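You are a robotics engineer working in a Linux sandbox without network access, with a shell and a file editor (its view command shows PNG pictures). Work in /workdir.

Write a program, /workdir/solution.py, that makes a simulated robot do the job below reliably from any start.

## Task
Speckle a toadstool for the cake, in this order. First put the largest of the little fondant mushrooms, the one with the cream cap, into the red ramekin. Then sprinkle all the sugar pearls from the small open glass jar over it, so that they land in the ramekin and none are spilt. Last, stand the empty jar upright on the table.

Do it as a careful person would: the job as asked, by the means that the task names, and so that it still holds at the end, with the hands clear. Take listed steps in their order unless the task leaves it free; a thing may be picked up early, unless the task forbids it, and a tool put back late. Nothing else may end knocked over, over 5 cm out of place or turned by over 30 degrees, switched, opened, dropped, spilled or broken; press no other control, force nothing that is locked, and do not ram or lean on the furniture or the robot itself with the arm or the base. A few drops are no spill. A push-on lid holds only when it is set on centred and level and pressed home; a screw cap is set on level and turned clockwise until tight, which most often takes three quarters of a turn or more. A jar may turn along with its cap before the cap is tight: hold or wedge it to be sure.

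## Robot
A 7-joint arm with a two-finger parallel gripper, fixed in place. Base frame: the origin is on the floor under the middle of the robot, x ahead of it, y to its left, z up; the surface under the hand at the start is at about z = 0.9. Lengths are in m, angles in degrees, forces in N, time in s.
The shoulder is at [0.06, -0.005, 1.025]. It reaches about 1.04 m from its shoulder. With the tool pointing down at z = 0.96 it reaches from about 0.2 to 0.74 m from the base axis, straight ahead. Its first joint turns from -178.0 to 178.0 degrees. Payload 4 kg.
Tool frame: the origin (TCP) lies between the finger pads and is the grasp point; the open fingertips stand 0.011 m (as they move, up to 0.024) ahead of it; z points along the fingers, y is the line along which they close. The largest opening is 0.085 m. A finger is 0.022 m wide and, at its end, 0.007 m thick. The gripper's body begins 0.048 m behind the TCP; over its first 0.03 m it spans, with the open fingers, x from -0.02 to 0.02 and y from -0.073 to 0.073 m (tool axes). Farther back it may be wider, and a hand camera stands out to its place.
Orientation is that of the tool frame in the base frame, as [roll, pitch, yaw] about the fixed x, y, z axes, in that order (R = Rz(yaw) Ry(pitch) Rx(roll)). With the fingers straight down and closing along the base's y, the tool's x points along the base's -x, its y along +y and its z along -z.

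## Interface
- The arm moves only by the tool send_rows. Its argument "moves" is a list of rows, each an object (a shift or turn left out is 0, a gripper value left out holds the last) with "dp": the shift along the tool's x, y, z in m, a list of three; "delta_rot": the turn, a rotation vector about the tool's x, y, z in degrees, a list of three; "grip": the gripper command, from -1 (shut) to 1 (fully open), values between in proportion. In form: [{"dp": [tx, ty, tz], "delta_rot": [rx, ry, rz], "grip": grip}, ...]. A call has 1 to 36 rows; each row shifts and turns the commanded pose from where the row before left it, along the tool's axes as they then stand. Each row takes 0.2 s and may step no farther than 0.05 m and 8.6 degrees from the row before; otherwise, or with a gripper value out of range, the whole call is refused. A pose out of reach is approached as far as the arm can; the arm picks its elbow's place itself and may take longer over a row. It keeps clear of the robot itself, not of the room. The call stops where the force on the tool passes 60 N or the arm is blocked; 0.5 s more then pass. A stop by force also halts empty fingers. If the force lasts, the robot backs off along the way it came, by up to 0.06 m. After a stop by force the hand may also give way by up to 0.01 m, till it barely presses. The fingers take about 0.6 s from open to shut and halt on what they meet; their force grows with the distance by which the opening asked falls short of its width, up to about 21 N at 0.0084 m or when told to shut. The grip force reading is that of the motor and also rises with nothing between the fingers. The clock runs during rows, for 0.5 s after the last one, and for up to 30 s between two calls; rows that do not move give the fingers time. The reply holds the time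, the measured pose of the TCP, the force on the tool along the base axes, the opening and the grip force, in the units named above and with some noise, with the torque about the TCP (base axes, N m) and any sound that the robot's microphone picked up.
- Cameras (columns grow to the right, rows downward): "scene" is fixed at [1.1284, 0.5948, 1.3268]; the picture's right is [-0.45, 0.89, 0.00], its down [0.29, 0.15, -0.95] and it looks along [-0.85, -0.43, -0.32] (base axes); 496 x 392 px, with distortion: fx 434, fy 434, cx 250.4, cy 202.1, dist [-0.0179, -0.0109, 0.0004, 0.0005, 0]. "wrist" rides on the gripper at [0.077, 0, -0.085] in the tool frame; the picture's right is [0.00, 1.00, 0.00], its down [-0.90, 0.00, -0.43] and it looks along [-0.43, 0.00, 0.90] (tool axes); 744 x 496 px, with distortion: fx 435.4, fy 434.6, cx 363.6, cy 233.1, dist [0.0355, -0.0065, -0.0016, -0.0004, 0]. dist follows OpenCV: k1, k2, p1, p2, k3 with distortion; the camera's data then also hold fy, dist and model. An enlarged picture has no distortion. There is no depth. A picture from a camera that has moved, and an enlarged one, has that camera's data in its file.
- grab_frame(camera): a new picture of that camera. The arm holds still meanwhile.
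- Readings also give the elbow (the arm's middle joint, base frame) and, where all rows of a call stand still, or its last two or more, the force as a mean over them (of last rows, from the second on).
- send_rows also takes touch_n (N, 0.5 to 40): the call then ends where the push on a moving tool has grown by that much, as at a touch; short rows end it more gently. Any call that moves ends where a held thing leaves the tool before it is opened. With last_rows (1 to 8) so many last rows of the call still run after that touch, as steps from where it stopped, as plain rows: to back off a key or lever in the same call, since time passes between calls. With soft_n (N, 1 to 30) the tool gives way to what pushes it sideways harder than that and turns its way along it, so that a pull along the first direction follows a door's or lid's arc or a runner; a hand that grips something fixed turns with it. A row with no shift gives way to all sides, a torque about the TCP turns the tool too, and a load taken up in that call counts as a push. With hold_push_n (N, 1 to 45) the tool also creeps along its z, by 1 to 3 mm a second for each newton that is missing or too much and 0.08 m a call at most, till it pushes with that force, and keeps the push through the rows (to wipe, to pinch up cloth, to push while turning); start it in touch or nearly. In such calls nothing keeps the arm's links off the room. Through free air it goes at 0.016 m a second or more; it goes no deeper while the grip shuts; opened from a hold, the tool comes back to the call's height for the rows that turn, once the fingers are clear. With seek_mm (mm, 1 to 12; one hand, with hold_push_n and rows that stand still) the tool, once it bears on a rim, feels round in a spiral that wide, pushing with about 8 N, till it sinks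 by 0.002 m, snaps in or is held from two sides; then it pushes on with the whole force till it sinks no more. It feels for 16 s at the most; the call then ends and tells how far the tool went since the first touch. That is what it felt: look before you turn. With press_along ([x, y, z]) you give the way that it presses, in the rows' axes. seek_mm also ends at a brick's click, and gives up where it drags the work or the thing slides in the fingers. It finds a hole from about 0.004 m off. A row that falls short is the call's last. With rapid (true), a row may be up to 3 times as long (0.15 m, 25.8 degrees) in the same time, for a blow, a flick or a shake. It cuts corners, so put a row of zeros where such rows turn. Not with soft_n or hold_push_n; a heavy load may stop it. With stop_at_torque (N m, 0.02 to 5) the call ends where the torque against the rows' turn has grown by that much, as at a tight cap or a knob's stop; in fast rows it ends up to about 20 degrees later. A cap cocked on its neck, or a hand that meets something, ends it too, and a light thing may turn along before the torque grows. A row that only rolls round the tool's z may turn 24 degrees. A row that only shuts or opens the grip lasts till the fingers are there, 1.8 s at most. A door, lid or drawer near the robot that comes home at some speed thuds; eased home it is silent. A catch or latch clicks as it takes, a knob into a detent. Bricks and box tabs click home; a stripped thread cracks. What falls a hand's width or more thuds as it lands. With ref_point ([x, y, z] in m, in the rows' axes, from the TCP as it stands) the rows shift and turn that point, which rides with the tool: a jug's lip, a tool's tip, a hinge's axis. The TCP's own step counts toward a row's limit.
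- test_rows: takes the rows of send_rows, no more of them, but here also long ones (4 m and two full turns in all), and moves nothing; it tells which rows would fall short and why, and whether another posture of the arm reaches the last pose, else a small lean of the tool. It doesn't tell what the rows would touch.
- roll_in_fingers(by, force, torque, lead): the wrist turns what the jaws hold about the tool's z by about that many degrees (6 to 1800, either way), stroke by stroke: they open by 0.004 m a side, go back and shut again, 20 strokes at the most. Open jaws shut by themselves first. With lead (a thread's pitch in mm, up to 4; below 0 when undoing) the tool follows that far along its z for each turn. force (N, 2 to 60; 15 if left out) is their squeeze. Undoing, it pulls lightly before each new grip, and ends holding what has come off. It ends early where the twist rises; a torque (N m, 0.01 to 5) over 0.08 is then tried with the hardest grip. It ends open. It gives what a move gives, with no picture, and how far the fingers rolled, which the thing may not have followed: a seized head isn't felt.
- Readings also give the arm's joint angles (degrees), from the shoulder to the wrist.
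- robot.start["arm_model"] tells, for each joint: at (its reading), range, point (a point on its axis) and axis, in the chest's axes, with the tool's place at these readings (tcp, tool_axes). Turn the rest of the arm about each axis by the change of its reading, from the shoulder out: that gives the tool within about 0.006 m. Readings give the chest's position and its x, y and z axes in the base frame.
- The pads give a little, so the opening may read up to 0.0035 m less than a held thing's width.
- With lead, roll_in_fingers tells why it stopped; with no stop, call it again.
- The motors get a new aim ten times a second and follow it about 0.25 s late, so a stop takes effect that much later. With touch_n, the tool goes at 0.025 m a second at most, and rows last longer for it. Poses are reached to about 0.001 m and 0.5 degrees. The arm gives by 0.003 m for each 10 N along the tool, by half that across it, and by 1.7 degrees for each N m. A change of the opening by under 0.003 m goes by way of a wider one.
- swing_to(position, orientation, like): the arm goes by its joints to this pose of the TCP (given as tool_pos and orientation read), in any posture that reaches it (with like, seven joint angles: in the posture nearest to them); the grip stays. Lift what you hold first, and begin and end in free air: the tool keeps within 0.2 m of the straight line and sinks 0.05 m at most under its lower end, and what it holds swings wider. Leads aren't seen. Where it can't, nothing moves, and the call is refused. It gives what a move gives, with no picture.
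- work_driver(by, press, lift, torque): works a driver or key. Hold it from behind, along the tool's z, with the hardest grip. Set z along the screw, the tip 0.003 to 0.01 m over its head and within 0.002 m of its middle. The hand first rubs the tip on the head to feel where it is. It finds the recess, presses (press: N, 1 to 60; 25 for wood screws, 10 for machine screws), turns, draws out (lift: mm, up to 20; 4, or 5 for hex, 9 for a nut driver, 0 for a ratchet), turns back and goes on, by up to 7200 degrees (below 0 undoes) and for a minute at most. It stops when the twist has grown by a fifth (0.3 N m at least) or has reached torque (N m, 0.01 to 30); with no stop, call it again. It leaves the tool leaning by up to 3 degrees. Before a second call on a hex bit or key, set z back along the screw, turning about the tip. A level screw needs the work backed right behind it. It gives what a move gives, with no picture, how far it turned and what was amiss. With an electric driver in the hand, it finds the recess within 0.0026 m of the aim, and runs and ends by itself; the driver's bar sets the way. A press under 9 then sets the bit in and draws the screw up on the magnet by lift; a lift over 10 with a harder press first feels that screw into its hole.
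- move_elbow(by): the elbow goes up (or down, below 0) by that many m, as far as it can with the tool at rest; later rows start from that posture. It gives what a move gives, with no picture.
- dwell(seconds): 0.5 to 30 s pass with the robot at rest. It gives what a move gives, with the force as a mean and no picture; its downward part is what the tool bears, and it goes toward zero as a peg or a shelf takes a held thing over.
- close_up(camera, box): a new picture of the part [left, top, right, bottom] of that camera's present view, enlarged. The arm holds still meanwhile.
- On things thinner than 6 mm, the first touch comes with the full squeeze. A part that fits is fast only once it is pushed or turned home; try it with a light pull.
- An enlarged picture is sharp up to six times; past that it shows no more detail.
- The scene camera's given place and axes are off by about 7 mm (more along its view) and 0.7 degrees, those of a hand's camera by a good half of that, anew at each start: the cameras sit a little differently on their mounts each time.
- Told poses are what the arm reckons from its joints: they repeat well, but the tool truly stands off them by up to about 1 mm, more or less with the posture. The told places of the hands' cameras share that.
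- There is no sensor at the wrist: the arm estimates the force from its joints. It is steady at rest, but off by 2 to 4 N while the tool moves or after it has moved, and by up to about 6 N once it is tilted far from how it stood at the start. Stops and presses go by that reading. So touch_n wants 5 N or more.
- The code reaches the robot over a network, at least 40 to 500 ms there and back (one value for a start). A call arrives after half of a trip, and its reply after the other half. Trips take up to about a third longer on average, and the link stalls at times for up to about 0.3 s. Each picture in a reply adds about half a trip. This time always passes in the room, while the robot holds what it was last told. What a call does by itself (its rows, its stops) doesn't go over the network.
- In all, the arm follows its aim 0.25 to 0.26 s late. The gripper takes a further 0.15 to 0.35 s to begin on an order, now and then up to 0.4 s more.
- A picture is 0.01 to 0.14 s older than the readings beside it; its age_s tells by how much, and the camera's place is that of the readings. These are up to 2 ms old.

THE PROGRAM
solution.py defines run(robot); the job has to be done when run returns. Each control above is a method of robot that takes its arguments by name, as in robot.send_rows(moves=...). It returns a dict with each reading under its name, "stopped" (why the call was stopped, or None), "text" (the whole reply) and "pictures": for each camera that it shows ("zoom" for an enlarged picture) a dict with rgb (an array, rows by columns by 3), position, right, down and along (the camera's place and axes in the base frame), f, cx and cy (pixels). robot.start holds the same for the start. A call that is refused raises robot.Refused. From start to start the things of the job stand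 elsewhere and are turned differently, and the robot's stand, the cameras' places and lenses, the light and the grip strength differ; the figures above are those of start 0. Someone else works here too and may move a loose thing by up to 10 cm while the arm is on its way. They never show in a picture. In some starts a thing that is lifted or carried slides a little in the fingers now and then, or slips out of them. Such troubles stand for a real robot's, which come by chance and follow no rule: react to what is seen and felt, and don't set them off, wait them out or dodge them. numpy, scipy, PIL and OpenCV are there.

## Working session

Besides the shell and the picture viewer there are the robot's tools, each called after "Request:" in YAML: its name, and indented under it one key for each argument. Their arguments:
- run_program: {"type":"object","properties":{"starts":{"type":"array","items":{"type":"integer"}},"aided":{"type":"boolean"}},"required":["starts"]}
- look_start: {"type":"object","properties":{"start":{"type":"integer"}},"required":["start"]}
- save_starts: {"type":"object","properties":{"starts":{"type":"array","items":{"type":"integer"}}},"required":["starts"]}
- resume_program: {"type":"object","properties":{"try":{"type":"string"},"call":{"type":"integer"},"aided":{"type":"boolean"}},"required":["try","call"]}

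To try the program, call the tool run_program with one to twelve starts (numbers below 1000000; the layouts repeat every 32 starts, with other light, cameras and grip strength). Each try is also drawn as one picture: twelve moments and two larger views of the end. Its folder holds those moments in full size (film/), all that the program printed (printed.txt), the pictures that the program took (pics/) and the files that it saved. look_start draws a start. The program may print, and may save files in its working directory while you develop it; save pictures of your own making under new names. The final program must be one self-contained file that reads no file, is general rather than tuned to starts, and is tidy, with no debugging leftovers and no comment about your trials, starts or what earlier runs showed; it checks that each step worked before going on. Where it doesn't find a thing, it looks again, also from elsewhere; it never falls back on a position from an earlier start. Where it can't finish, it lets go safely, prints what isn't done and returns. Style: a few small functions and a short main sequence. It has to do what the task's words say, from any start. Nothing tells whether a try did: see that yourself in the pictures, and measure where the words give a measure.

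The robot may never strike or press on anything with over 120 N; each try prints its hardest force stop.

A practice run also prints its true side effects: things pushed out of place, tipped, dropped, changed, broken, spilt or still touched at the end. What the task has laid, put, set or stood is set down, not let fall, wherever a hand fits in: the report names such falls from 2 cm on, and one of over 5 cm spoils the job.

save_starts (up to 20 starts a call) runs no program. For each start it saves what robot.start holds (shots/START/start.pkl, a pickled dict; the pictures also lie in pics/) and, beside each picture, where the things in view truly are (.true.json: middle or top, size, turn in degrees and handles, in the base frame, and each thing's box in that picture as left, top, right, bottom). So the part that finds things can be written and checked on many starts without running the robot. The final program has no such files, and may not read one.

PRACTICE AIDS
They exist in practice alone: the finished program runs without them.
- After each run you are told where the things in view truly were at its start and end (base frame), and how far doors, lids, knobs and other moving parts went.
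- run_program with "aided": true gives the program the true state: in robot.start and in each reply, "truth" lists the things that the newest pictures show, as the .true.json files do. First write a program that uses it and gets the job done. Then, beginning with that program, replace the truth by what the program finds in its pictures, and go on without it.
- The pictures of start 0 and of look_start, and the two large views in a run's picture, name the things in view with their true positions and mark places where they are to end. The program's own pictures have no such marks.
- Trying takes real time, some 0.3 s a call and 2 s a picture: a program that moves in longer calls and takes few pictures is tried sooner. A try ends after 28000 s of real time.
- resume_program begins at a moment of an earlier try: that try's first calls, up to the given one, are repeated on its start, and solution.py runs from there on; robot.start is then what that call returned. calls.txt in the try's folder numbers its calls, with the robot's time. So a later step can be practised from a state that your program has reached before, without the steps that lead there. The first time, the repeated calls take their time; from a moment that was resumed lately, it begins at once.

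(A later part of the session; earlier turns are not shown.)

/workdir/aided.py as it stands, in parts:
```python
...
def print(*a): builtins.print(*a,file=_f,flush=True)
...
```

```bash
cd /workdir; md5sum main.py solution.py; cp solution.py stub_last.py; cp main.py solution.py; md5sum solution.py; cat main.py
```

```text
aeec6d838278039e9db4f4f315f42277  main.py
1f94c0503591612fb0b3e30c06b51276  solution.py
aeec6d838278039e9db4f4f315f42277  solution.py
"""Put the cream mushroom in the ramekin, pour the sugar pearls over it, stand the empty jar down.

Everything is found with the wrist camera. A "spot" is the point on the table under a thing.
"""
import itertools
from collections import namedtuple

import cv2
import numpy as np
from scipy import ndimage, optimize, sparse
from scipy.spatial.transform import Rotation

TABLE = 0.9
UP = np.array([0.0, 0.0, 1.0])
SHOULDER = np.array([0.06, 0.0, TABLE])      # the first joint's axis, at table height
WORK_AREA = np.array([0.4, 0.0, TABLE]), 0.62  # middle and half width
LENS, LENS_DIP = np.array([0.077, 0.0, -0.085]), 25.5
FINGERTIP = 0.024                            # ahead of the TCP when nearly shut
STEM_WIDTH = 0.01
RAMEKIN_RADIUS, RAMEKIN_HEIGHT, RAMEKIN_FLOOR = 0.045, 0.046, 0.008
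JAR_RADIUS, JAR_HEIGHT, JAR_MOUTH, PEARL_LEVEL = 0.0295, 0.085, 0.025, 0.021
JAR_GRIP_HEIGHT, JAR_GRIP_DIP = 0.042, 30
CARRY_HEIGHT = 0.018                         # a jar that slips from here stays between the pads
MAP_CELL = 0.002
# Tilt of the jar, and its lip's place: before the ramekin's middle and above the table.
POUR = np.array([[0, 0.070, 0.106], [30, 0.042, 0.098], [60, 0.020, 0.087], [90, 0.012, 0.066],
                 [110, 0.012, 0.060], [120, 0.012, 0.062], [132, 0.012, 0.072]])


class Trouble(Exception):
    """A step did not work out and has to be begun again."""


# ---------------------------------------------------------------- geometry

def unit(azimuth):
    return np.array([np.cos(np.radians(azimuth)), np.sin(np.radians(azimuth)), 0.0])


def bearing(point):
    return np.degrees(np.arctan2(point[1] - SHOULDER[1], point[0] - SHOULDER[0]))


def apart(a, b=SHOULDER):
    """Level distance, by default from the shoulder."""
    return np.linalg.norm((a - b)[..., :2], axis=-1)


def turned(axis, degrees):
    return Rotation.from_rotvec(axis * degrees, degrees=True).as_matrix()


def hand(azimuth, dip):
    """Tool axes with the fingers toward the azimuth, dipped below level, and the camera on top."""
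    return turned(UP, azimuth) @ turned(unit(90), 90 + dip) @ np.diag([-1.0, -1.0, 1.0])


def camera_pose(eye, dip):
    axes = hand(bearing(eye), dip - LENS_DIP)
    return eye - axes @ LENS, axes


def lathe(*profile):
    """Points on a body of revolution, from (radius, height) pairs."""
    return np.array([r * unit(a) + z * UP for r, z in profile for a in range(0, 360, 6)])


def grid(middle, half, cell):
    steps = np.arange(-round(half / cell), round(half / cell) + 1) * cell
    return middle + np.stack(np.broadcast_arrays(steps[None, :], steps[:, None], 0.0), axis=-1)


def rows_through(poses, step, turn):
    rows = []
    for (start, axes), (end, end_axes) in zip(poses, poses[1:]):
        twist = Rotation.from_matrix(axes.T @ end_axes).as_rotvec(degrees=True)
        count = int(np.ceil(max(1, np.linalg.norm(end - start) / step, np.linalg.norm(twist) / turn)))
        for i in range(count):
            shift = (axes @ turned(twist, i / count)).T @ (end - start)
            rows.append({"dp": (shift / count).tolist(), "delta_rot": (twist / count).tolist()})
    return rows


# ---------------------------------------------------------------- pictures

def blur(image, sigma):
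    return cv2.GaussianBlur(image, (0, 0), sigma)


def disc(radius):
    return cv2.getStructuringElement(cv2.MORPH_ELLIPSE, (2 * radius + 1, 2 * radius + 1))


class Camera:
    """What is learnt about the wrist camera: its offset on the mount and the table's tints in it."""

    def __init__(self):
        self.mount, self.table_tints = np.zeros(6), np.zeros(3)

    def calibrate(self, views):
        """Make rays to the same mark meet, and meet on the table."""
        self.table_tints += np.median(np.vstack([v.tints()[v.clear][::20] for v in views]), axis=0)
        pairs = [shared_marks(a, b) for a, b in itertools.combinations(views, 2)
                 if apart(a.pose[0], b.pose[0]) < 0.3]

        def misfit(mount):
            self.mount = mount
            prior = np.repeat(mount * [0.1, 0.1, 0.1, 0.05, 0.05, 0.05], 30)
            return np.concatenate([prior] + [ray_misfit(*pair) for pair in pairs if pair])

        for scale in (0.002, 0.0005):
            self.mount = optimize.least_squares(misfit, self.mount, loss="cauchy", f_scale=scale,
                                                x_scale=0.003).x


class View:
    """An undistorted wrist picture; `clear` is the part that the fingers do not hide."""

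    def __init__(self, picture, camera, opening):
        self.camera = camera
        self.told = (np.array(picture["position"]),
                     np.column_stack([picture[k] for k in ("right", "down", "along")]))
        self.f = np.array([picture["f"], picture.get("fy", picture["f"])])
        self.c = np.array([picture["cx"], picture["cy"]])
        matrix = np.array([[self.f[0], 0, self.c[0]], [0, self.f[1], self.c[1]], [0, 0, 1]])
        rgb = cv2.undistort(picture["rgb"], matrix, np.array(picture.get("dist", [0.0] * 5)))
        self.logs = np.log(rgb + np.float32(8))
        self.grey = self.logs.mean(axis=2)
        x, y = np.meshgrid(*[(np.arange(rgb.shape[1 - i]) - self.c[i]) / self.f[i] for i in (0, 1)])
        self.inside = ndimage.minimum_filter(rgb.any(axis=2), 11, mode="constant")
        self.clear = self.inside & ((y < 0.09) | ((abs(x) < 0.3) & (opening > 0.08)))

    @property
    def pose(self):
        (eye, axes), mount = self.told, self.camera.mount
        return eye + axes @ mount[:3], axes @ Rotation.from_rotvec(mount[3:]).as_matrix()

    def pixels(self, points):
        eye, axes = self.pose
        local = (points - eye) @ axes
        return np.float32(local[..., :2] / np.maximum(local[..., 2:], 1e-3) * self.f + self.c)

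    def rays(self, pixels):
        return np.c_[(pixels - self.c) / self.f, np.ones(len(pixels))] @ self.pose[1].T

    def sample(self, image, points):
        return cv2.remap(np.float32(image), self.pixels(points), None, cv2.INTER_LINEAR)

    def tints(self):
        """How much redder, yellower and warmer than the table each pixel is."""
        weights = np.float32([[1, -1.5, 0.5], [-1.5, 2.5, -1], [1, 0, -1]])
        return blur(self.logs, 1) @ weights.T - np.float32(self.camera.table_tints)


def shared_marks(a, b):
    """Pixels of the same patches of table in two views, or None."""
    points = grid(np.r_[(a.pose[0] + b.pose[0])[:2] / 2, TABLE], 0.25, 0.001)
    both = ndimage.minimum_filter(a.sample(a.clear, points) * b.sample(b.clear, points), 31, mode="constant")
    start = np.float32(np.argwhere(both[::14, ::14] > 0.9)[:, ::-1] * 14)
    if len(start) < 20:
        return None
    grains = []
    for view in (a, b):
        grey = view.sample(view.grey, points)
        detail = blur(grey, 1) - blur(grey, 4)
        grains.append(np.uint8(np.clip(128 + 40 * detail / np.sqrt(blur(detail ** 2, 5) + 4e-6), 0, 255)))
    there = cv2.calcOpticalFlowPyrLK(*grains, start, None, winSize=(31, 31), maxLevel=2)[0]
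    back, _, error = cv2.calcOpticalFlowPyrLK(*grains[::-1], there, None, winSize=(31, 31), maxLevel=2)
    good = (np.linalg.norm(back - start, axis=1) < 0.3) & (error[:, 0] < 22)
    return a, b, *[view.pixels(points[0, 0] + 0.001 * np.pad(cells[good], [(0, 0), (0, 1)]))
                   for view, cells in ((a, start), (b, there))]


def ray_misfit(a, b, pixels_a, pixels_b):
    """The gaps between paired rays, and their weighted heights above the table where they cross."""
    ray_a, ray_b, base = a.rays(pixels_a), b.rays(pixels_b), b.pose[0] - a.pose[0]
    normal = np.cross(ray_a, ray_b)
    size = np.linalg.norm(normal, axis=1)
    depth = np.sum(np.cross(base, ray_b) * normal, axis=1) / size ** 2
    return np.r_[normal @ base / size, 0.4 * (a.pose[0][2] + depth * ray_a[:, 2] - TABLE)]


def overlay(views, images, points):
    """The mean of each image channel at these points over the views that see them, and how many do."""
    total = sum(v.sample(np.dstack([image, v.clear]) * v.clear[..., None], points)
                for v, image in zip(views, images))
    *sums, count = np.moveaxis(total, 2, 0)
    return *(sums / np.maximum(count, 1)), count


# ---------------------------------------------------------------- finding things

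def not_red(view):
    return -np.interp(view.tints()[..., 0], [0.05, 0.25], [0, 1])


def cream(view):
    _, yellow, warm = np.moveaxis(view.tints(), 2, 0)
    return np.interp(yellow, [0.015, 0.055], [0, 1]) * np.interp(warm, [-0.3, -0.2, 0.1, 0.2], [0, 1, 1, 0])


def speckle(view):
    """Grey, with pearl-sized detail in every direction."""
    eye, axes = view.pose
    per_mm = 0.001 * view.f[0] * max(-axes[2, 2], 0.5) / (eye[2] - TABLE - PEARL_LEVEL)
    gy, gx = np.gradient(blur(view.grey, 0.6 * per_mm) - blur(view.grey, 2 * per_mm))
    xx, xy, yy = (blur(product, 2 * per_mm) for product in (gx * gx, gx * gy, gy * gy))
    weakest = np.sqrt(np.maximum(xx + yy - np.hypot(xx - yy, 2 * xy), 0)) * per_mm
    return np.interp(weakest, [0.009, 0.024], [0, 1]) * np.interp(view.tints()[..., 2], [-0.11, -0.05], [1, 0])


def mushroom_shape(yaw):
    """Cap and stem of the large mushroom: on its side with the cap toward the yaw, else cap down."""
    cap = lathe(*[(0.0148 * np.cos(a), 0.0095 + 0.006 * np.sin(a)) for a in np.radians(range(-75, 76, 25))])
    stem = lathe((STEM_WIDTH / 2, -0.0175), (STEM_WIDTH / 2, 0.0095))
    if yaw is None:
        return [0.0155 * UP - part for part in (cap, stem)]
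    return [0.0105 * UP + part @ (turned(UP, yaw) @ turned(unit(90), 69)).T for part in (cap, stem)]


# A thing shows as its feature inside its outline (to the depth `inner`) but not around it (`outer`).
# A yaw of None stands for a posture that is round when seen from above.
Thing = namedtuple("Thing", "name feature shape height inner outer yaws")
MUSHROOM = Thing("the mushroom", cream, mushroom_shape, 0.012, 1, 0.004, [None, *range(0, 360, 15)])
RAMEKIN = Thing("the ramekin", not_red, lambda _: [lathe((0.0422, 0.045))], 0.045, 0.004, 0.003, [None])
PEARLS = Thing("the jar of pearls", speckle, lambda _: [lathe((0.025, 0.005), (0.025, 0.022))],
               0.016, 1, 0.012, [None])


def template(thing, yaw, sight, cell):
    """The thing's outline as seen along `sight`, as a filter for a level map at its height."""
    parts = thing.shape(yaw)
    half = int((abs(np.vstack(parts)[:, :2]).max() + 0.022) / cell)
    inside = np.zeros((2 * half + 1, 2 * half + 1), np.uint8)
    for points in parts:
        flat = (points - (points[:, 2:] - thing.height) * sight / sight[2])[:, :2] / cell + half
        cv2.fillConvexPoly(inside, cv2.convexHull(np.int32(flat * 16)), 1, shift=4)
    plus = (inside == 1) & (ndimage.distance_transform_edt(inside) * cell <= thing.inner)
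    minus = (inside == 0) & (ndimage.distance_transform_edt(1 - inside) * cell <= thing.outer)
    return np.float32(plus / plus.sum() - minus / minus.sum())


def locate(thing, views, spot, within, least, skip=()):
    """The thing's spot and yaw, searched coarsely and then finely; it must score at least `least`."""
    images, yaws = [thing.feature(v) for v in views], thing.yaws
    for half, cell in ((within, 0.0015), (0.004, 0.0005)):
        points = grid(spot + thing.height * UP, half + 0.06, cell)
        weights = [v.sample(v.clear, points[::20, ::20]).mean() + 1e-6 for v in views]
        sight = points.mean(axis=(0, 1)) - np.average([v.pose[0] for v in views], axis=0, weights=weights)
        shown = overlay(views, images, points)[0]
        scores = np.array([cv2.filter2D(shown, -1, template(thing, yaw, sight, cell)) for yaw in yaws])
        scores *= np.all([apart(points, spot) <= half] + [apart(points, s) > 0.02 for s in skip], axis=0)
        best, row, column = np.unravel_index(scores.argmax(), scores.shape)
        spot, yaw = points[row, column] - thing.height * UP, yaws[best]
        yaws = [None] if yaw is None else yaw + np.arange(-12, 13, 3)
    if scores.max() < least:
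        raise Trouble(f"{thing.name} is not to be seen")
    return spot, yaw


def standing_jar(view, spot):
    """The spot, near this one, above which the edge of a level mouth shows at the jar's height."""
    gy, gx = np.gradient(blur(view.grey, 1.2))
    edges = (gx + 1j * gy) ** 2 / (gx ** 2 + gy ** 2 + 0.004 ** 2)
    spots = grid(spot, 0.018, 0.0005).reshape(-1, 1, 3)
    rims = spots + lathe((JAR_MOUTH, JAR_HEIGHT))
    along = np.angle(np.gradient(view.pixels(rims) @ [1, 1j], axis=1))
    seen = view.sample(blur(edges.real, 2), rims) + 1j * view.sample(blur(edges.imag, 2), rims)
    scores = -np.real(seen * np.exp(-2j * along)).mean(axis=1)
    if scores.max() < 0.35:
        raise Trouble("the jar is not seen to stand upright")
    return spots[scores.argmax(), 0]


def pearl_share(view, middle, radius):
    """How much of a level disc shows pearls: speckle that is made of small dark spots."""
    points = grid(middle, radius + 0.01, 0.0004)
    spots = cv2.morphologyEx(view.sample(blur(view.grey, 1), points), cv2.MORPH_BLACKHAT, disc(7))
    shown = view.sample(speckle(view), points) * (cv2.morphologyEx(spots, cv2.MORPH_OPEN, disc(3)) > 0.05)
    return shown[(apart(points, middle) <= radius) & (view.sample(view.inside, points) == 1)].mean()


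# ---------------------------------------------------------------- the way across the table

def widened(image, radius):
    return cv2.dilate(np.float32(image), disc(round(radius / MAP_CELL)))


def depth_cues(view):
    """Per pixel: whether it is deep blue, whether it lies on an edge, its fine detail, and that squared."""
    shades = blur(view.logs, 1.1) @ np.float32([[0.33, 0.33, 0.33], [1.5, 0, -1.5]]).T
    steps = cv2.morphologyEx(shades, cv2.MORPH_GRADIENT, disc(3))
    detail = blur(view.grey, 1) - blur(view.grey, 4)
    detail /= np.sqrt(blur(detail ** 2, 4) + 0.02 ** 2)
    return np.dstack([view.tints()[..., 2] < -0.4, steps.max(axis=2) > 0.1, detail, detail ** 2])


def clutter_heights(views, points):
    """Space is empty where plain table shows through it, or well above where the views agree.

    The blue tools have too little detail for that; they fill all space that every view sees as blue.
    """
    cues, levels = [depth_cues(v) for v in views], np.arange(0, 0.05, 0.003)
    (tools, filled), agreement = np.zeros((2, *points.shape[:2]), np.float32), []
    for level in levels:
        blue, edge, detail, squared, count = overlay(views, cues, points + level * UP)
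        tools[blue > 0.78] = level
        filled[(edge > 0.78) | (count < 1)] = level
        agreement.append(blur((count * detail ** 2 - squared) / np.maximum(count - 1, 1), 0.006 / MAP_CELL))
    outline = np.where(count > 1.5, levels[np.argmax(agreement, axis=0)], levels[-1])
    return np.maximum(tools, cv2.medianBlur(np.float32(np.minimum(filled, 1.5 * outline + 0.003)), 5))


< truncated lines 318-427 >
...acing):
        """Pictures from arcs above the table, to either side of the bearing `middle`."""
        views = []
        for ring, radius in enumerate(radii):
            count = round(1.8 + radius * np.radians(2 * spread) / spacing)
            for azimuth in middle + np.linspace(spread, -spread, count)[::(-1) ** ring]:
                eye = SHOULDER + radius * unit(azimuth) + 0.38 * UP
                dip = np.interp(radius, [0.25, 0.5, 0.63], [98, 92, 78])
                if views:
                    self.go(camera_pose(eye, dip), step=0.048)
                views.append(self.look() if views else self.look_from(eye, dip))
        return views

    def survey(self, attempt):
        """Look over the table; later attempts sweep wider, from other places."""
        return self.sweep(np.linspace(0.25, 0.63, 3 + min(attempt, 1)), 0, 45 + 10 * min(attempt, 3), 0.35)

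    def survey_between(self, a, b):
        """Look more closely at the table between two spots."""
        spread = abs(bearing(a) - bearing(b)) / 2 + 12
        return self.sweep(np.linspace(0.72, 0.3, 4), (bearing(a) + bearing(b)) / 2, spread, 0.22)


def close_in(arm, thing, found, stand_off, least):
    """Go to the pose `stand_off(spot, yaw)` and look, until the thing is where it was expected."""
    for _ in range(4):
        arm.reach(stand_off(*found), step=0.03)
        expected, found = found[0], locate(thing, [arm.look()], found[0], 0.12, least)
        if apart(found[0], expected) < 0.006:
            return found
    raise Trouble(f"{thing.name} does not stay in one place")


# ---------------------------------------------------------------- the mushroom

def stem_grasp(spot, yaw, above=0.0):
    """The pose, fingers down, that pinches the stem well clear of the cap."""
    if yaw is None:
        return spot + (FINGERTIP + 0.017 + above) * UP, hand(bearing(spot), 90)
    heading = yaw if unit(yaw) @ unit(bearing(spot)) > 0 else yaw + 180
    return spot - 0.014 * unit(yaw) + (FINGERTIP + 0.003 + above) * UP, hand(heading, 90)


def pinching(arm, least=1.4):
    return arm.now["grip_force"] > least and 0.007 < arm.now["opening"] < 0.011


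def pinch_mushroom(arm, spot, yaw):
    """Fondant is easily crushed, so close a hair narrower each time until a light grip lasts.

    Gives the mushroom's points in the tool frame.
    """
    arm.grip(0.026)
    arm.reach(stem_grasp(spot, yaw, 0.025), step=0.02)
    arm.reach(stem_grasp(spot, yaw), step=0.005, touch_n=7)
    for width in STEM_WIDTH * (0.92 - 0.16 * np.linspace(0, 1, 32) ** 3):
        arm.grip(width + 0.004)
        arm.grip(width)
        if pinching(arm):
            arm.wait(1.5)
        if pinching(arm):
            position, axes = arm.pose
            return (np.vstack(mushroom_shape(yaw)) + spot - position) @ axes
    raise Trouble("the mushroom is not in the fingers")


def holding(arm, held):
    """Whether the mushroom is felt between the fingers or, as the grip is light, at least seen there."""
    if pinching(arm, 0.6):
        return True
    view, (position, axes) = arm.look(), arm.pose
    return arm.now["opening"] < 0.011 and view.sample(cream(view), position + held[None] @ axes.T).mean() > 0.3


def check_hold(arm, held):
    if not holding(arm, held):
        raise Trouble("the mushroom has slipped")


def carry_height(views, start, goal):
    """Low, unless the jar, which is taller than the other things, may be in the way."""
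    try:
        jar, _ = locate(PEARLS, views, *WORK_AREA, 0.5)
        if apart(np.linspace(start, goal), jar).min() > 0.17:
            return RAMEKIN_HEIGHT + 0.012
    except Trouble:
        pass
    return JAR_HEIGHT + 0.025


def in_ramekin(held, ramekin, height=RAMEKIN_FLOOR + 0.003):
    """The pose that has the held points at this height in or over the ramekin, the fingers clear of its rim."""
    axes = hand(bearing(ramekin), np.interp(apart(ramekin), [0.6, 0.8], [90, 65]))
    points = np.vstack([held, [[0.011, 0, FINGERTIP], [-0.011, 0, FINGERTIP], [0, 0, -0.03]]]) @ axes.T
    middle = (points.min(axis=0) + points.max(axis=0)) / 2
    floor = ramekin + np.r_[-middle[:2], RAMEKIN_FLOOR - points[:, 2].min()]
    return floor + (height - RAMEKIN_FLOOR) * axes[:, 2] / axes[2, 2], axes


def place_mushroom(arm, held, ramekin, height):
    """Lay it in the ramekin and see that it lies there."""
    try:
        ramekin, _ = close_in(arm, RAMEKIN, (ramekin, None), lambda at, _: in_ramekin(held, at, height), 0.25)
    except Trouble:
        check_hold(arm, held)
        found = locate(RAMEKIN, arm.survey(1), *WORK_AREA, 0.25)
        ramekin, _ = close_in(arm, RAMEKIN, found, lambda at, _: in_ramekin(held, at, 0.11), 0.25)
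    check_hold(arm, held)
    arm.reach(in_ramekin(held, ramekin), step=0.01)
    arm.grip(0.02)
    arm.back_off(0.085)
    arm.grip(0.085)
    locate(MUSHROOM, [arm.look()], ramekin + RAMEKIN_FLOOR * UP, 0.03, 0.4)


def put_mushroom_in(arm, attempt, lookalikes):
    views = arm.survey(attempt)
    if attempt == 0:
        arm.camera.calibrate(views)
    ramekin, _ = locate(RAMEKIN, views, *WORK_AREA, 0.25)
    found = locate(MUSHROOM, views, *WORK_AREA, 0.4, lookalikes[-2:])
    if apart(found[0], ramekin) < 0.035:
        return
    lookalikes.append(found[0])
    spot, yaw = close_in(arm, MUSHROOM, found, lambda *at: stem_grasp(*at, 0.085), 0.72)
    lookalikes.pop()
    height = carry_height(views, spot, ramekin)
    held = pinch_mushroom(arm, spot, yaw)
    try:
        arm.reach(stem_grasp(spot, yaw, height), step=0.015)
        check_hold(arm, held)
        place_mushroom(arm, held, ramekin, height)
    except Trouble:
        if holding(arm, held):
            arm.back_off(0.1)
            arm.go(stem_grasp(spot, yaw, 0.11))
            arm.go(stem_grasp(spot, yaw), step=0.01, touch_n=7)
        raise


# ---------------------------------------------------------------- the jar

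class Jar:
    """The jar as the hand takes it: from the right (side 1) or left (-1), round its middle."""

    def __init__(self, arm, side):
        self.arm, self.side, self.slid = arm, side, np.zeros(3)

    def heading(self, base):
        return bearing(base) + self.side * np.interp(apart(base), [0.2, 0.5, 0.8], [105, 80, 45])

    def pose(self, base, heading=None, tilt=np.eye(3), back=0.0):
        """The tool's pose for a place of the jar's base; `slid` is the base's shift in the tool frame."""
        axes = tilt @ hand(self.heading(base) if heading is None else heading, JAR_GRIP_DIP)
        return base + JAR_GRIP_HEIGHT * tilt @ UP - axes @ (self.slid + back * UP), axes

    def held(self):
        return 0.05 < self.arm.now["opening"] < 0.064

    def spot(self):
        position, axes = self.arm.pose
        return np.r_[(position + axes @ self.slid)[:2], TABLE]

    def approach(self, spot):
        """Swing the hand round beside the jar, the elbow high, and look."""
        position, axes = self.pose(spot + 0.08 * UP, back=0.14)
        wrist, side = position - 0.3 * axes[:, 2], self.side
        posture = [bearing(wrist) - 15 * side, 45, -25 * side, 100, -30 * side, 80, 140 * side]
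        self.arm.swing((position, axes), posture)
        return close_in(self.arm, PEARLS, (spot, None), lambda at, _: self.pose(at + 0.08 * UP, back=0.14), 0.5)[0]

    def take(self, spot):
        self.arm.reach(self.pose(spot), step=0.015)
        self.arm.grip(0)
        if not self.held():
            raise Trouble("the jar is not in the fingers")

    def find_and_take(self, spot):
        """Take the full jar and keep a picture of how the pearls sit in the hand. Gives its spot."""
        spot, _ = close_in(self.arm, PEARLS, (spot, None), lambda at, _: self.pose(at, back=0.085), 0.5)
        self.take(spot)
        self.first = self.arm.look(), spot + PEARL_LEVEL * UP, self.arm.pose[1]
        return spot

    def sits_well(self, view):
        """Measure the slide in the fingers by the pearls' pattern; False if it is large or unknown."""
        first, pearls, axes = self.first
        pattern = first.sample(first.grey, grid(pearls, 0.015, 0.0003))
        fits = []
        for sunk in np.arange(-0.002, 0.0165, 0.001):
            points = grid(pearls - sunk * UP, 0.027, 0.0003)
            scores = cv2.matchTemplate(first.sample(view.grey, points), pattern, cv2.TM_CCOEFF_NORMED)
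            row, column = np.add(np.unravel_index(scores.argmax(), scores.shape), len(pattern) // 2)
            fits.append((scores.max(), points[row, column] - pearls))
        score, shift = max(fits, key=lambda fit: fit[0])
        if score < 0.5 or np.linalg.norm(shift) > 0.011:
            return False
        self.slid = shift @ axes * [1, 0, 1]
        return True

    def set_down(self):
        """Lower the jar until it touches, let go and draw back. Gives its spot."""
        (position, axes), spot = self.arm.pose, self.spot()
        if self.held():
            self.arm.go((np.r_[position[:2], TABLE + JAR_GRIP_HEIGHT - 0.01], axes), step=0.003, touch_n=6)
        self.arm.grip(0.085)
        self.arm.back_off(0.085)
        self.slid = np.zeros(3)
        return spot

    def pour_azimuth(self, ramekin):
        return bearing(ramekin) + 108 * self.side

    def beside(self, ramekin):
        """The spot from which the pour begins."""
        return ramekin - (POUR[0, 1] + JAR_MOUTH) * unit(self.pour_azimuth(ramekin))

    def pour_pose(self, ramekin, angle):
        """The jar tipped forward by the angle; far out, the hand twists to stay within reach."""
        azimuth = self.pour_azimuth(ramekin)
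        twist = self.side * np.interp(apart(ramekin), [0.5, 0.65, 0.75, 0.83], [0, 15, 30, 45])
        heading = np.interp(angle, [0, 60], [self.heading(self.beside(ramekin)), azimuth - twist])
        before, above = (np.interp(angle, POUR[:, 0], POUR[:, i]) for i in (1, 2))
        tilt = turned(unit(azimuth + 90), angle)
        lip = ramekin - before * unit(azimuth) + above * UP
        return self.pose(lip - tilt @ (JAR_MOUTH * unit(azimuth) + JAR_HEIGHT * UP), heading, tilt)

    def tilt(self):
        upright = hand(0, JAR_GRIP_DIP).T @ UP
        return np.degrees(np.arccos(np.clip((self.arm.pose[1] @ upright)[2], -1, 1)))


def check_ramekin(view, ramekin):
    """Its fresh spot; Trouble if it has been moved."""
    spot, _ = locate(RAMEKIN, [view], ramekin, 0.03, 0.2)
    if apart(spot, ramekin) > 0.012:
        raise Trouble("the ramekin has been moved")
    return spot


def carry(arm, jar, way, ramekin):
    """Carry the jar in short stages and look after each. False if it slips in the fingers."""
    for stage in [way[:1]] + [way[i:i + 4] for i in range(1, len(way), 4)]:
        arm.reach(*[jar.pose(base) for base in stage], step=0.014, turn=4)
        view = arm.look()
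        if not jar.sits_well(view):
            return False
        if view.sample(view.clear, ramekin + np.array(RAMEKIN.shape(None))).mean() > 0.7:
            check_ramekin(view, ramekin)
    return True


def pour(arm, jar, ramekin):
    """Tip the jar slowly with its lip low over the ramekin, and bring it upright again."""
    try:
        arm.reach(*[jar.pour_pose(ramekin, angle) for angle in (0, 30, 60)], step=0.015, turn=5)
        ramekin = check_ramekin(arm.look(), ramekin)
        arm.reach(*[jar.pour_pose(ramekin, angle) for angle in (75, 90)], step=0.01, turn=4)
        arm.go(*[jar.pour_pose(ramekin, angle) for angle in (100, 110, 120, 132)], step=0.01, turn=1.2)
        arm.wait(1.0)
    finally:
        arm.go(*[jar.pour_pose(ramekin, angle) for angle in (120, 110, 90, 60, 30, 0) if angle < jar.tilt() + 1],
               step=0.02, turn=7)


def empty_jar(arm, jar, ramekin, onward):
    """Pour and look into the jar at the end of the way onward.

    Pearls stay in a jar that has turned in the fingers, so it is then stood down and taken afresh.
    """
    for attempt in range(3):
        if attempt:
            spot = jar.set_down()
            jar.take(standing_jar(arm.look(), spot))
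            arm.reach(*[jar.pose(base) for base in onward[::-1]], step=0.02, turn=5)
        pour(arm, jar, ramekin)
        arm.reach(*[jar.pose(base) for base in onward], step=0.02, turn=5)
        if pearl_share(arm.look(), onward[-1] + 0.005 * UP, JAR_MOUTH) < 0.008:
            return
    print("Not done: some pearls seem to be left in the jar.")


def find_jar(arm, attempt):
    """The spots of jar and ramekin, and a map of the ground between them."""
    def both(views):
        ramekin, _ = locate(RAMEKIN, views, *WORK_AREA, 0.25)
        return locate(PEARLS, views, *WORK_AREA, 0.5, [ramekin])[0], ramekin

    overview = arm.survey(attempt)
    closer = arm.survey_between(*both(overview))
    spots = both(closer)
    return *spots, Ground(overview + closer, *spots)


def sprinkle_pearls(arm, attempt):
    """Fetch the jar, empty it over the ramekin and stand it down. Gives both their spots."""
    home, ramekin, ground = find_jar(arm, attempt)
    jar = Jar(arm, 1 if bearing(home) < bearing(ramekin) + 15 else -1)
    spot, beside = jar.approach(home), jar.beside(ramekin)
    try:
        for _ in range(8):
            if carry(arm, jar, ground.route(jar.find_and_take(spot), beside), ramekin):
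                break
            spot = jar.set_down()
        else:
            raise Trouble("the jar keeps slipping")
        empty_jar(arm, jar, ramekin, ground.route(beside, ground.room_near(beside, home)))
    except Trouble:
        if jar.held():
            arm.go(*[jar.pose(base) for base in ground.retreat(jar.spot(), home, ramekin)], step=0.015, turn=4)
        jar.set_down()
        raise
    return ramekin, jar.set_down()


def check_result(arm, ramekin, jar_spot):
    """Look at the jar and into the ramekin, which also takes the hand clear of both."""
    try:
        standing_jar(arm.look(), jar_spot)
    except Trouble as trouble:
        print(f"Not confirmed: {trouble}.")
    view = arm.look_from(ramekin - 0.1 * unit(bearing(ramekin)) + 0.32 * UP, 78)
    if pearl_share(view, ramekin + 0.015 * UP, 0.03) < 0.15:
        print("Not confirmed: the pearls are not seen in the ramekin.")


def persist(arm, step, *arguments):
    """Do a step, beginning again from a new look round if it goes wrong."""
    for attempt in range(5):
        try:
            return step(arm, attempt, *arguments)
        except Trouble as trouble:
            print(f"Attempt {attempt + 1}: {trouble}")
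            if arm.now["opening"] < 0.02:
                arm.grip(0.026)
            if arm.pose[0][2] < TABLE + 0.07:
                arm.back_off(0.08)
            arm.rise()
            arm.grip(0.085)
    raise Trouble


def run(robot):
    arm = Arm(robot)
    undone = "the mushroom is not in the ramekin and the pearls are not poured"
    try:
        persist(arm, put_mushroom_in, [])
        undone = "the pearls are not all poured"
        arm.grip(0.085)
        check_result(arm, *persist(arm, sprinkle_pearls))
    except Trouble:
        print(f"Not done: {undone}.")
```

```bash
cd /workdir; cat pin.sh; cat mk.sh; cat mo.py; ls runs | tail -30; ls runs/048_start1052 runs/048_start1052/film; head -80 runs/048_start1052/calls.txt | cut -c1-200
```

```text
(sed '/^def run(robot)/,$d' main.py; cat <<EOF
def run(robot):
    arm=Arm(robot)
    def show(): return f"{arm.now['opening']*1e4:.0f}/{arm.now['grip_force']:.1f}"
    print(arm.now['tool_pos'],arm.now['ft_force'])
    for w in (STEM_WIDTH * (0.92 - 0.16 * np.linspace(0, 1, 32) ** 3))[:$1]:
        arm.grip(w+0.004); a=show(); arm.grip(w); print(a[:3]+'>'+show(),end=' ')
    cv2.imwrite('a.png',robot.close_up(camera='wrist',box=[300,250,420,350])['pictures']['zoom']['rgb'][...,::-1])
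    arm.grip(0.02); arm.back_off(0.06); arm.grip(0); print('strength',show())
EOF
) > solution.py
cd /workdir; (cat main.py; echo; echo "TEST='$*'.split()"; cat harness.py) > solution.py
import sys,cv2,numpy as np
# mo.py out cols width files...
out,cols,w=sys.argv[1],int(sys.argv[2]),int(sys.argv[3]); fs=sys.argv[4:]
ims=[]
for f in fs:
    a=cv2.imread(f); h=int(w*2/3)
    s=min(w/a.shape[1],h/a.shape[0]); a=cv2.resize(a,None,fx=s,fy=s,interpolation=cv2.INTER_AREA if s<1 else cv2.INTER_CUBIC)
    b=np.zeros((h,w,3),np.uint8); b[:a.shape[0],:a.shape[1]]=a[:h,:w]
    cv2.putText(b,'/'.join(f.split('/')[-3::2]).replace('.png',''),(3,14),0,0.45,(0,255,255),1); ims.append(b)
while len(ims)%cols: ims.append(ims[0]*0)
cv2.imwrite(out,np.vstack([np.hstack(ims[i:i+cols]) for i in range(0,len(ims),cols)]))
042_start1029
043_start1029
044_start1029
044_start19
044_start23
044_start24
044_start26
044_start30
045_start1029
045_start24
045_start26
046_start1029
046_start19
046_start26
047_start1025
047_start24
047_start3
048_start1027
048_start1032
048_start1034
048_start1037
048_start1038
048_start1039
048_start1040
048_start1042
048_start1043
048_start1047
048_start1050
048_start1052
049_start1052
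runs/048_start1052:
calls.txt
film
film.png
pics
printed.txt
solution.py

runs/048_start1052/film:
00_0s.png
01_28s.png
02_59s.png
03_85s.png
04_104s.png
05_129s.png
06_153s.png
07_192s.png
08_228s.png
09_286s.png
10_351s.png
11_436s.png
1 9.5 s swing_to
2 10.0 s grab_frame
3 12.5 s send_rows
4 13.1 s grab_frame
5 15.7 s send_rows
6 16.2 s grab_frame
7 18.6 s send_rows
8 19.2 s grab_frame
9 21.6 s send_rows
10 22.3 s grab_frame
11 24.8 s send_rows
12 25.3 s grab_frame
13 28.5 s send_rows
14 29.0 s grab_frame
15 32.1 s send_rows
16 32.7 s grab_frame
17 36.1 s send_rows
18 36.6 s grab_frame
19 39.3 s send_rows
20 39.8 s grab_frame
21 42.4 s send_rows
22 43.1 s grab_frame
23 45.6 s send_rows
24 46.1 s grab_frame
25 58.7 s send_rows
26 59.2 s grab_frame
27 62.7 s send_rows
28 64.5 s send_rows
29 67.3 s send_rows
30 73.4 s send_rows
31 75.8 s send_rows
32 77.5 s send_rows
33 79.8 s send_rows
34 81.5 s send_rows
35 83.7 s send_rows
36 85.4 s send_rows
37 87.5 s send_rows
38 89.4 s send_rows
39 91.5 s send_rows
40 93.3 s send_rows
41 95.4 s send_rows
42 97.2 s send_rows
43 98.7 s send_rows
44 100.3 s send_rows
45 102.1 s send_rows
46 103.6 s send_rows
47 105.3 s send_rows
48 106.9 s send_rows
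49 109.3 s send_rows
50 111.0 s send_rows
51 112.8 s send_rows
52 114.2 s send_rows
53 116.0 s send_rows
54 117.4 s send_rows
55 119.1 s send_rows
56 120.7 s send_rows
57 122.5 s send_rows
58 124.2 s send_rows
59 126.3 s send_rows
60 127.7 s send_rows
61 129.5 s send_rows
62 131.3 s send_rows
63 133.4 s send_rows
64 135.1 s send_rows
65 136.8 s send_rows
66 138.5 s send_rows
67 140.0 s send_rows
68 141.6 s send_rows
69 143.4 s send_rows
70 145.1 s send_rows
71 146.8 s send_rows
72 148.4 s send_rows
73 149.9 s send_rows
74 151.7 s send_rows
75 153.4 s send_rows
76 155.2 s send_rows
77 156.8 s send_rows
78 158.7 s send_rows
79 160.1 s send_rows
80 161.8 s send_rows
```

```bash
cd /workdir; sed -n 316,432p main.py; ls runs/049_start1052 runs/049_start1052/pics; cat runs/049_start1052/printed.txt; python -c "
import cv2
print(cv2.imread('runs/048_start1052/film.png').shape)"
```

```text
    def __init__(self, views, jar, ramekin):
        self.points = grid((jar + ramekin) / 2, apart(jar, ramekin) / 2 + 0.2, MAP_CELL)
        height = clutter_heights(views, self.points)
        height[(apart(self.points, jar) < 0.05) | (apart(self.points, ramekin) < 0.065)] = 0
        height[apart(self.points, ramekin) < RAMEKIN_RADIUS] = RAMEKIN_HEIGHT
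        self.below = widened(height, JAR_RADIUS + 0.007)
        covered = abs(overlay(views, [v.tints()[..., 2] for v in views], self.points)[0]) > 0.1
        crowded = widened(covered, JAR_RADIUS + 0.008) + widened(height > 0.025, 0.078) + (self.below > 0.004)
        self.room = (crowded == 0) & (abs(apart(self.points) - 0.5) < 0.27)

    def cell(self, spot):
        return int(apart(self.points, spot).argmin())

    def room_near(self, spot, otherwise):
        return min(self.points[self.room], key=lambda at: apart(at, spot), default=otherwise)

    def retreat(self, start, home, ramekin):
        """The way home, cut short at the first free place to which the ramekin cannot have been moved."""
        way = self.route(start, home)
        free = (i for i, at in enumerate(way) if self.room.flat[self.cell(at)] and apart(at, ramekin) > 0.2)
        return way[:next(free, len(way)) + 1]

    def route(self, start, goal):
        """Places for the jar's base, a finger's width apart, along the way that lets it stay lowest."""
        cells = cheapest_path(1 + (blur(self.below, 3) / 0.012) ** 2, self.cell(start), self.cell(goal))
        spots = ndimage.uniform_filter1d(self.points.reshape(-1, 3)[cells], 7, axis=0, mode="nearest")
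        lift = np.maximum(self.below.flat[cells] + 0.01, CARRY_HEIGHT)
        steps = np.arange(len(cells))
        lift = (lift - 0.0035 * np.maximum(abs(steps - steps[:, None]) - 3, 0)).max(axis=1)
        spots[0], spots[-1] = start, goal
        return list((spots + lift[:, None] * UP)[np.r_[steps[:-1:5], -1]])


def cheapest_path(cost, start, goal):
    index = np.arange(cost.size).reshape(cost.shape)
    links = [(index[:-1], index[1:], 1), (index[:, :-1], index[:, 1:], 1),
             (index[:-1, :-1], index[1:, 1:], 1.41), (index[:-1, 1:], index[1:, :-1], 1.41)]
    graph = sum(sparse.csr_matrix(((length * (cost.flat[a] + cost.flat[b])).ravel(), (a.ravel(), b.ravel())),
                                  (cost.size, cost.size)) for a, b, length in links)
    toward_goal = sparse.csgraph.dijkstra(graph, False, goal, return_predecessors=True)[1]
    path = [start]
    while path[-1] != goal:
        path.append(toward_goal[path[-1]])
    return path


# ---------------------------------------------------------------- the arm

class Arm:
    def __init__(self, robot):
        self.robot, self.now, self.camera = robot, robot.start, Camera()

    @property
    def pose(self):
        return (np.array(self.now["tool_pos"]),
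                Rotation.from_euler("xyz", self.now["orientation"], degrees=True).as_matrix())

    def go(self, *poses, step=0.04, turn=8, **options):
        """Move through the poses; tell why the arm stopped early, if it did."""
        rows = rows_through([self.pose, *poses], step, turn)
        for first in range(0, len(rows), 36):
            self.now = self.robot.send_rows(moves=rows[first:first + 36], **options)
            if self.now["stopped"]:
                return self.now["stopped"]
        return None

    def reach(self, *poses, **options):
        """Move through the poses and insist on arriving."""
        stopped = self.go(*poses, **options)
        if stopped or np.linalg.norm(self.pose[0] - poses[-1][0]) > 0.008:
            raise Trouble(stopped or "the arm does not reach that far")

    def swing(self, pose, like):
        angles = Rotation.from_matrix(pose[1]).as_euler("xyz", degrees=True)
        try:
            self.now = self.robot.swing_to(position=pose[0].tolist(), orientation=angles.tolist(),
                                           like=[float(angle) for angle in like])
        except self.robot.Refused:
            self.go(pose)

    def grip(self, width):
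        self.now = self.robot.send_rows(moves=[{"grip": float(np.clip(2 * width / 0.085 - 1, -1, 1))}])

    def wait(self, seconds):
        self.now = self.robot.dwell(seconds=seconds)

    def back_off(self, distance):
        position, axes = self.pose
        self.go((position - distance * axes[:, 2], axes), step=0.02)

    def rise(self):
        """Get well above everything on the table."""
        position, axes = self.pose
        if position[2] < TABLE + 0.2:
            inward = SHOULDER + min(apart(position), 0.6) * unit(bearing(position))
            self.go((position + 0.04 * UP, axes), (inward + 0.25 * UP, axes))

    def look(self):
        picture = self.robot.grab_frame(camera="wrist")["pictures"]["wrist"]
        return View(picture, self.camera, self.now["opening"])

    def look_from(self, eye, dip):
        self.rise()
        self.swing(camera_pose(eye, dip), [bearing(eye), 10, 0, 90, 0, 60, 0])
        return self.look()

    def sweep(self, radii, middle, spread, spacing):
        """Pictures from arcs above the table, to either side of the bearing `middle`."""
        views = []
        for ring, radius in enumerate(radii):
            count = round(1.8 + radius * np.radians(2 * spread) / spacing)
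            for azimuth in middle + np.linspace(spread, -spread, count)[::(-1) ** ring]:
                eye = SHOULDER + radius * unit(azimuth) + 0.38 * UP
                dip = np.interp(radius, [0.25, 0.5, 0.63], [98, 92, 78])
                if views:
                    self.go(camera_pose(eye, dip), step=0.048)
runs/049_start1052:
a.png
calls.txt
film
film.png
pics
printed.txt
solution.py

runs/049_start1052/pics:
090_zoom.json
090_zoom.png
[0.5143, 0.2863, 0.9257] [0.1, -2.4, 2.2]
132>95/0.1 137>95/0.1 137>92/0.0 132>92/0.1 132>92/0.0 132>92/0.0 132>87/0.1 129>87/0.1 129>87/0.1 129>87/0.0 129>87/0.0 129>87/0.1 129>101/0.1 129>87/0.1 129>87/0.1 129>101/0.1 129>87/0.2 129>87/0.0 129>84/0.9 123>84/0.2 strength 0/19.2
(1000, 1280, 3)
```

View /workdir/runs/049_start1052/a.png

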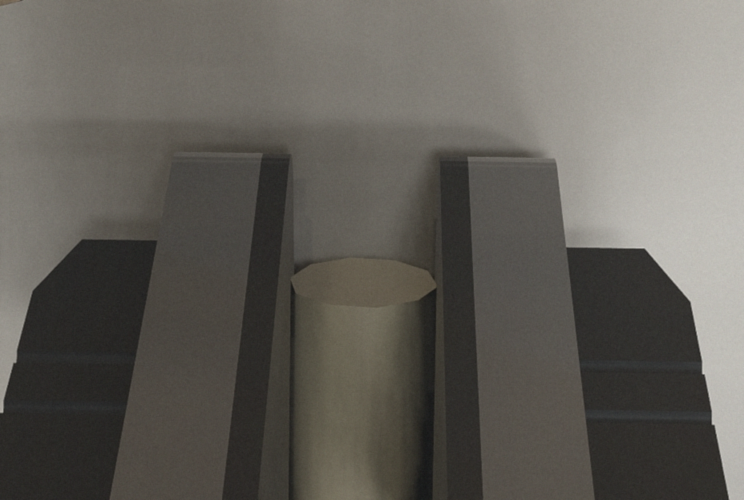

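```bash
cd /workdir; sh pin.sh 0; tail -12 solution.py
```

```text
            arm.grip(0.085)
    raise Trouble


def run(robot):
    arm=Arm(robot)
    def show(): return f"{arm.now['opening']*1e4:.0f}/{arm.now['grip_force']:.1f}"
    print(arm.now['tool_pos'],arm.now['ft_force'])
    for w in (STEM_WIDTH * (0.92 - 0.16 * np.linspace(0, 1, 32) ** 3))[:0]:
        arm.grip(w+0.004); a=show(); arm.grip(w); print(a[:3]+'>'+show(),end=' ')
    cv2.imwrite('a.png',robot.close_up(camera='wrist',box=[300,250,420,350])['pictures']['zoom']['rgb'][...,::-1])
    arm.grip(0.02); arm.back_off(0.06); arm.grip(0); print('strength',show())
```

Request:
resume_program:
  try: "048_start1052"
  call: 29

```text
start 1052: the program ran to its end; ended at 74 s after 4 calls; force stops 0; side effects: none; picture: runs/050_start1052/film.png
truly, at the start (base frame, m): fondant mushroom middle [0.511, 0.273, 0.913], turned 75.0 degrees; ramekin middle [0.691, -0.146, 0.923], turned 152.0 degrees; open jar of sugar pearls middle [0.703, 0.438, 0.942], turned -91.0 degrees; work table top [0.77, 0.01, 0.9], turned 0.0 degrees; grey fondant lump middle [0.271, 0.034, 0.914], turned 0.0 degrees; silicone leaf mould middle [0.332, 0.115, 0.908]; baking paper sheet middle [0.382, 0.12, 0.9], its own corners [[0.219, -0.07, 0.9], [0.545, -0.07, 0.904], [0.545, 0.31, 0.9], [0.219, 0.31, 0.9]], 100% lying open; cling film scrap middle [0.492, 0.106, 0.903], its own corners [[0.473, 0.065, 0.906], [0.537, 0.109, 0.901], [0.507, 0.146, 0.907], [0.447, 0.104, 0.907]], 92% lying open; blue plunger middle [0.426, 0.216, 0.931], slid to -0.0 (shut 0.0, open 0.005); white chocolate button middle [0.463, 0.185, 0.904], turned 0.0 degrees; white chocolate button middle [0.507, 0.171,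 0.904], turned 0.0 degrees; white chocolate button middle [0.481, 0.188, 0.904], turned 0.0 degrees; white chocolate button middle [0.451, 0.202, 0.904], turned 0.0 degrees; flower plunger mould middle [0.426, 0.216, 0.913], turned 0.0 degrees; white chocolate button middle [0.494, 0.198, 0.904], turned 0.0 degrees; fondant acorn middle [0.331, 0.229, 0.906], turned 0.0 degrees
truly, at the end (base frame, m): fondant mushroom middle [0.511, 0.273, 0.913], turned 75.0 degrees; ramekin middle [0.691, -0.146, 0.923], turned 152.0 degrees; open jar of sugar pearls middle [0.703, 0.438, 0.942], turned -91.0 degrees; work table top [0.77, 0.01, 0.9], turned 0.0 degrees; fine paintbrush middle [0.488, 0.319, 0.904], turned 55.0 degrees; fondant mushroom middle [0.475, 0.255, 0.907], turned 20.0 degrees; fondant mushroom middle [0.487, 0.221, 0.908], turned -174.0 degrees; white chocolate button middle [0.507, 0.207, 0.904], turned 0.0 degrees; white chocolate button middle [0.481, 0.188, 0.904], turned 0.0 degrees; fondant mushroom middle [0.399, 0.263, 0.91], turned -156.0 degrees; flower plunger mould middle [0.426, 0.216, 0.913], turned 0.0 degrees; white chocolate button middle [0.463, 0.185, 0.904], turned 0.0 degrees; white chocolate button middle [0.507, 0.171, 0.904], turned 0.0 degrees; chocolatey teaspoon middle [0.652, 0.289, 0.924], turned -16.0 degrees; phone side button middle [0.423, 0.418, 0.905], slid to -0.0 (shut 0.0, open 0.001); ganache lump middle [0.693, 0.316, 0.921], turned 52.0 degrees
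truly, parts that move: blue plunger slides from 0 (shut) to 5 (open) mm: -0 at the start, -0 to -0 on the way, -0 at the end; phone side button slides from 0 (shut) to 1 (open) mm: -0 at the start, -0 to -0 on the way, -0 at the end
[0.5143, 0.2863, 0.9257] [0.1, -2.4, 2.2]
strength 0/18.8
```

```bash
cd /workdir; sh pin.sh 2
```

```text
(no output)
```

Request:
resume_program:
  try: "048_start1052"
  call: 29

```text
start 1052: the program ran to its end; ended at 86 s after 8 calls; force stops 0; side effects: fondant mushroom broken; picture: runs/051_start1052/film.png
truly, at the start (base frame, m): fondant mushroom middle [0.511, 0.273, 0.913], turned 75.0 degrees; ramekin middle [0.691, -0.146, 0.923], turned 152.0 degrees; open jar of sugar pearls middle [0.703, 0.438, 0.942], turned -91.0 degrees; work table top [0.77, 0.01, 0.9], turned 0.0 degrees; grey fondant lump middle [0.271, 0.034, 0.914], turned 0.0 degrees; silicone leaf mould middle [0.332, 0.115, 0.908]; baking paper sheet middle [0.382, 0.12, 0.9], its own corners [[0.219, -0.07, 0.9], [0.545, -0.07, 0.904], [0.545, 0.31, 0.9], [0.219, 0.31, 0.9]], 100% lying open; cling film scrap middle [0.492, 0.106, 0.903], its own corners [[0.473, 0.065, 0.906], [0.537, 0.109, 0.901], [0.507, 0.146, 0.907], [0.447, 0.104, 0.907]], 92% lying open; blue plunger middle [0.426, 0.216, 0.931], slid to -0.0 (shut 0.0, open 0.005); white chocolate button middle [0.463, 0.185, 0.904], turned 0.0 degrees; white chocolate button middle [0.507, 0.171, 0.904], turned 0.0 degrees; white chocolate button middle [0.481, 0.188, 0.904], turned 0.0 degrees; white chocolate button middle [0.451, 0.202, 0.904], turned 0.0 degrees; flower plunger mould middle [0.426, 0.216, 0.913], turned 0.0 degrees; white chocolate button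 middle [0.494, 0.198, 0.904], turned 0.0 degrees; fondant acorn middle [0.331, 0.229, 0.906], turned 0.0 degrees
truly, at the end (base frame, m): fondant mushroom middle [0.51, 0.273, 0.913], turned 76.0 degrees; ramekin middle [0.691, -0.146, 0.923], turned 152.0 degrees; open jar of sugar pearls middle [0.703, 0.438, 0.942], turned -91.0 degrees; work table top [0.77, 0.01, 0.9], turned 0.0 degrees; fine paintbrush middle [0.488, 0.319, 0.904], turned 55.0 degrees; fondant mushroom middle [0.475, 0.255, 0.907], turned 20.0 degrees; fondant mushroom middle [0.487, 0.221, 0.908], turned -173.0 degrees; white chocolate button middle [0.507, 0.207, 0.904], turned 0.0 degrees; white chocolate button middle [0.481, 0.188, 0.904], turned 0.0 degrees; fondant mushroom middle [0.399, 0.263, 0.91], turned -156.0 degrees; flower plunger mould middle [0.426, 0.216, 0.913], turned 0.0 degrees; white chocolate button middle [0.463, 0.185, 0.904], turned 0.0 degrees; white chocolate button middle [0.507, 0.171, 0.904], turned 0.0 degrees; chocolatey teaspoon middle [0.652, 0.289, 0.924], turned -16.0 degrees; phone side button middle [0.423, 0.418, 0.905], slid to -0.0 (shut 0.0, open 0.001); phone middle [0.38, 0.398, 0.905], turned -7.0 degrees
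truly, parts that move: blue plunger slides from 0 (shut) to 5 (open) mm: -0 at the start, -0 to -0 on the way, -0 at the end; phone side button slides from 0 (shut) to 1 (open) mm: -0 at the start, -0 to -0 on the way, -0 at the end
[0.5143, 0.2863, 0.9257] [0.1, -2.4, 2.2]
132>95/0.1 137>95/0.1 strength 0/19.7
```

```bash
cd /workdir; sh pin.sh 1
```

```text
(no output)
```

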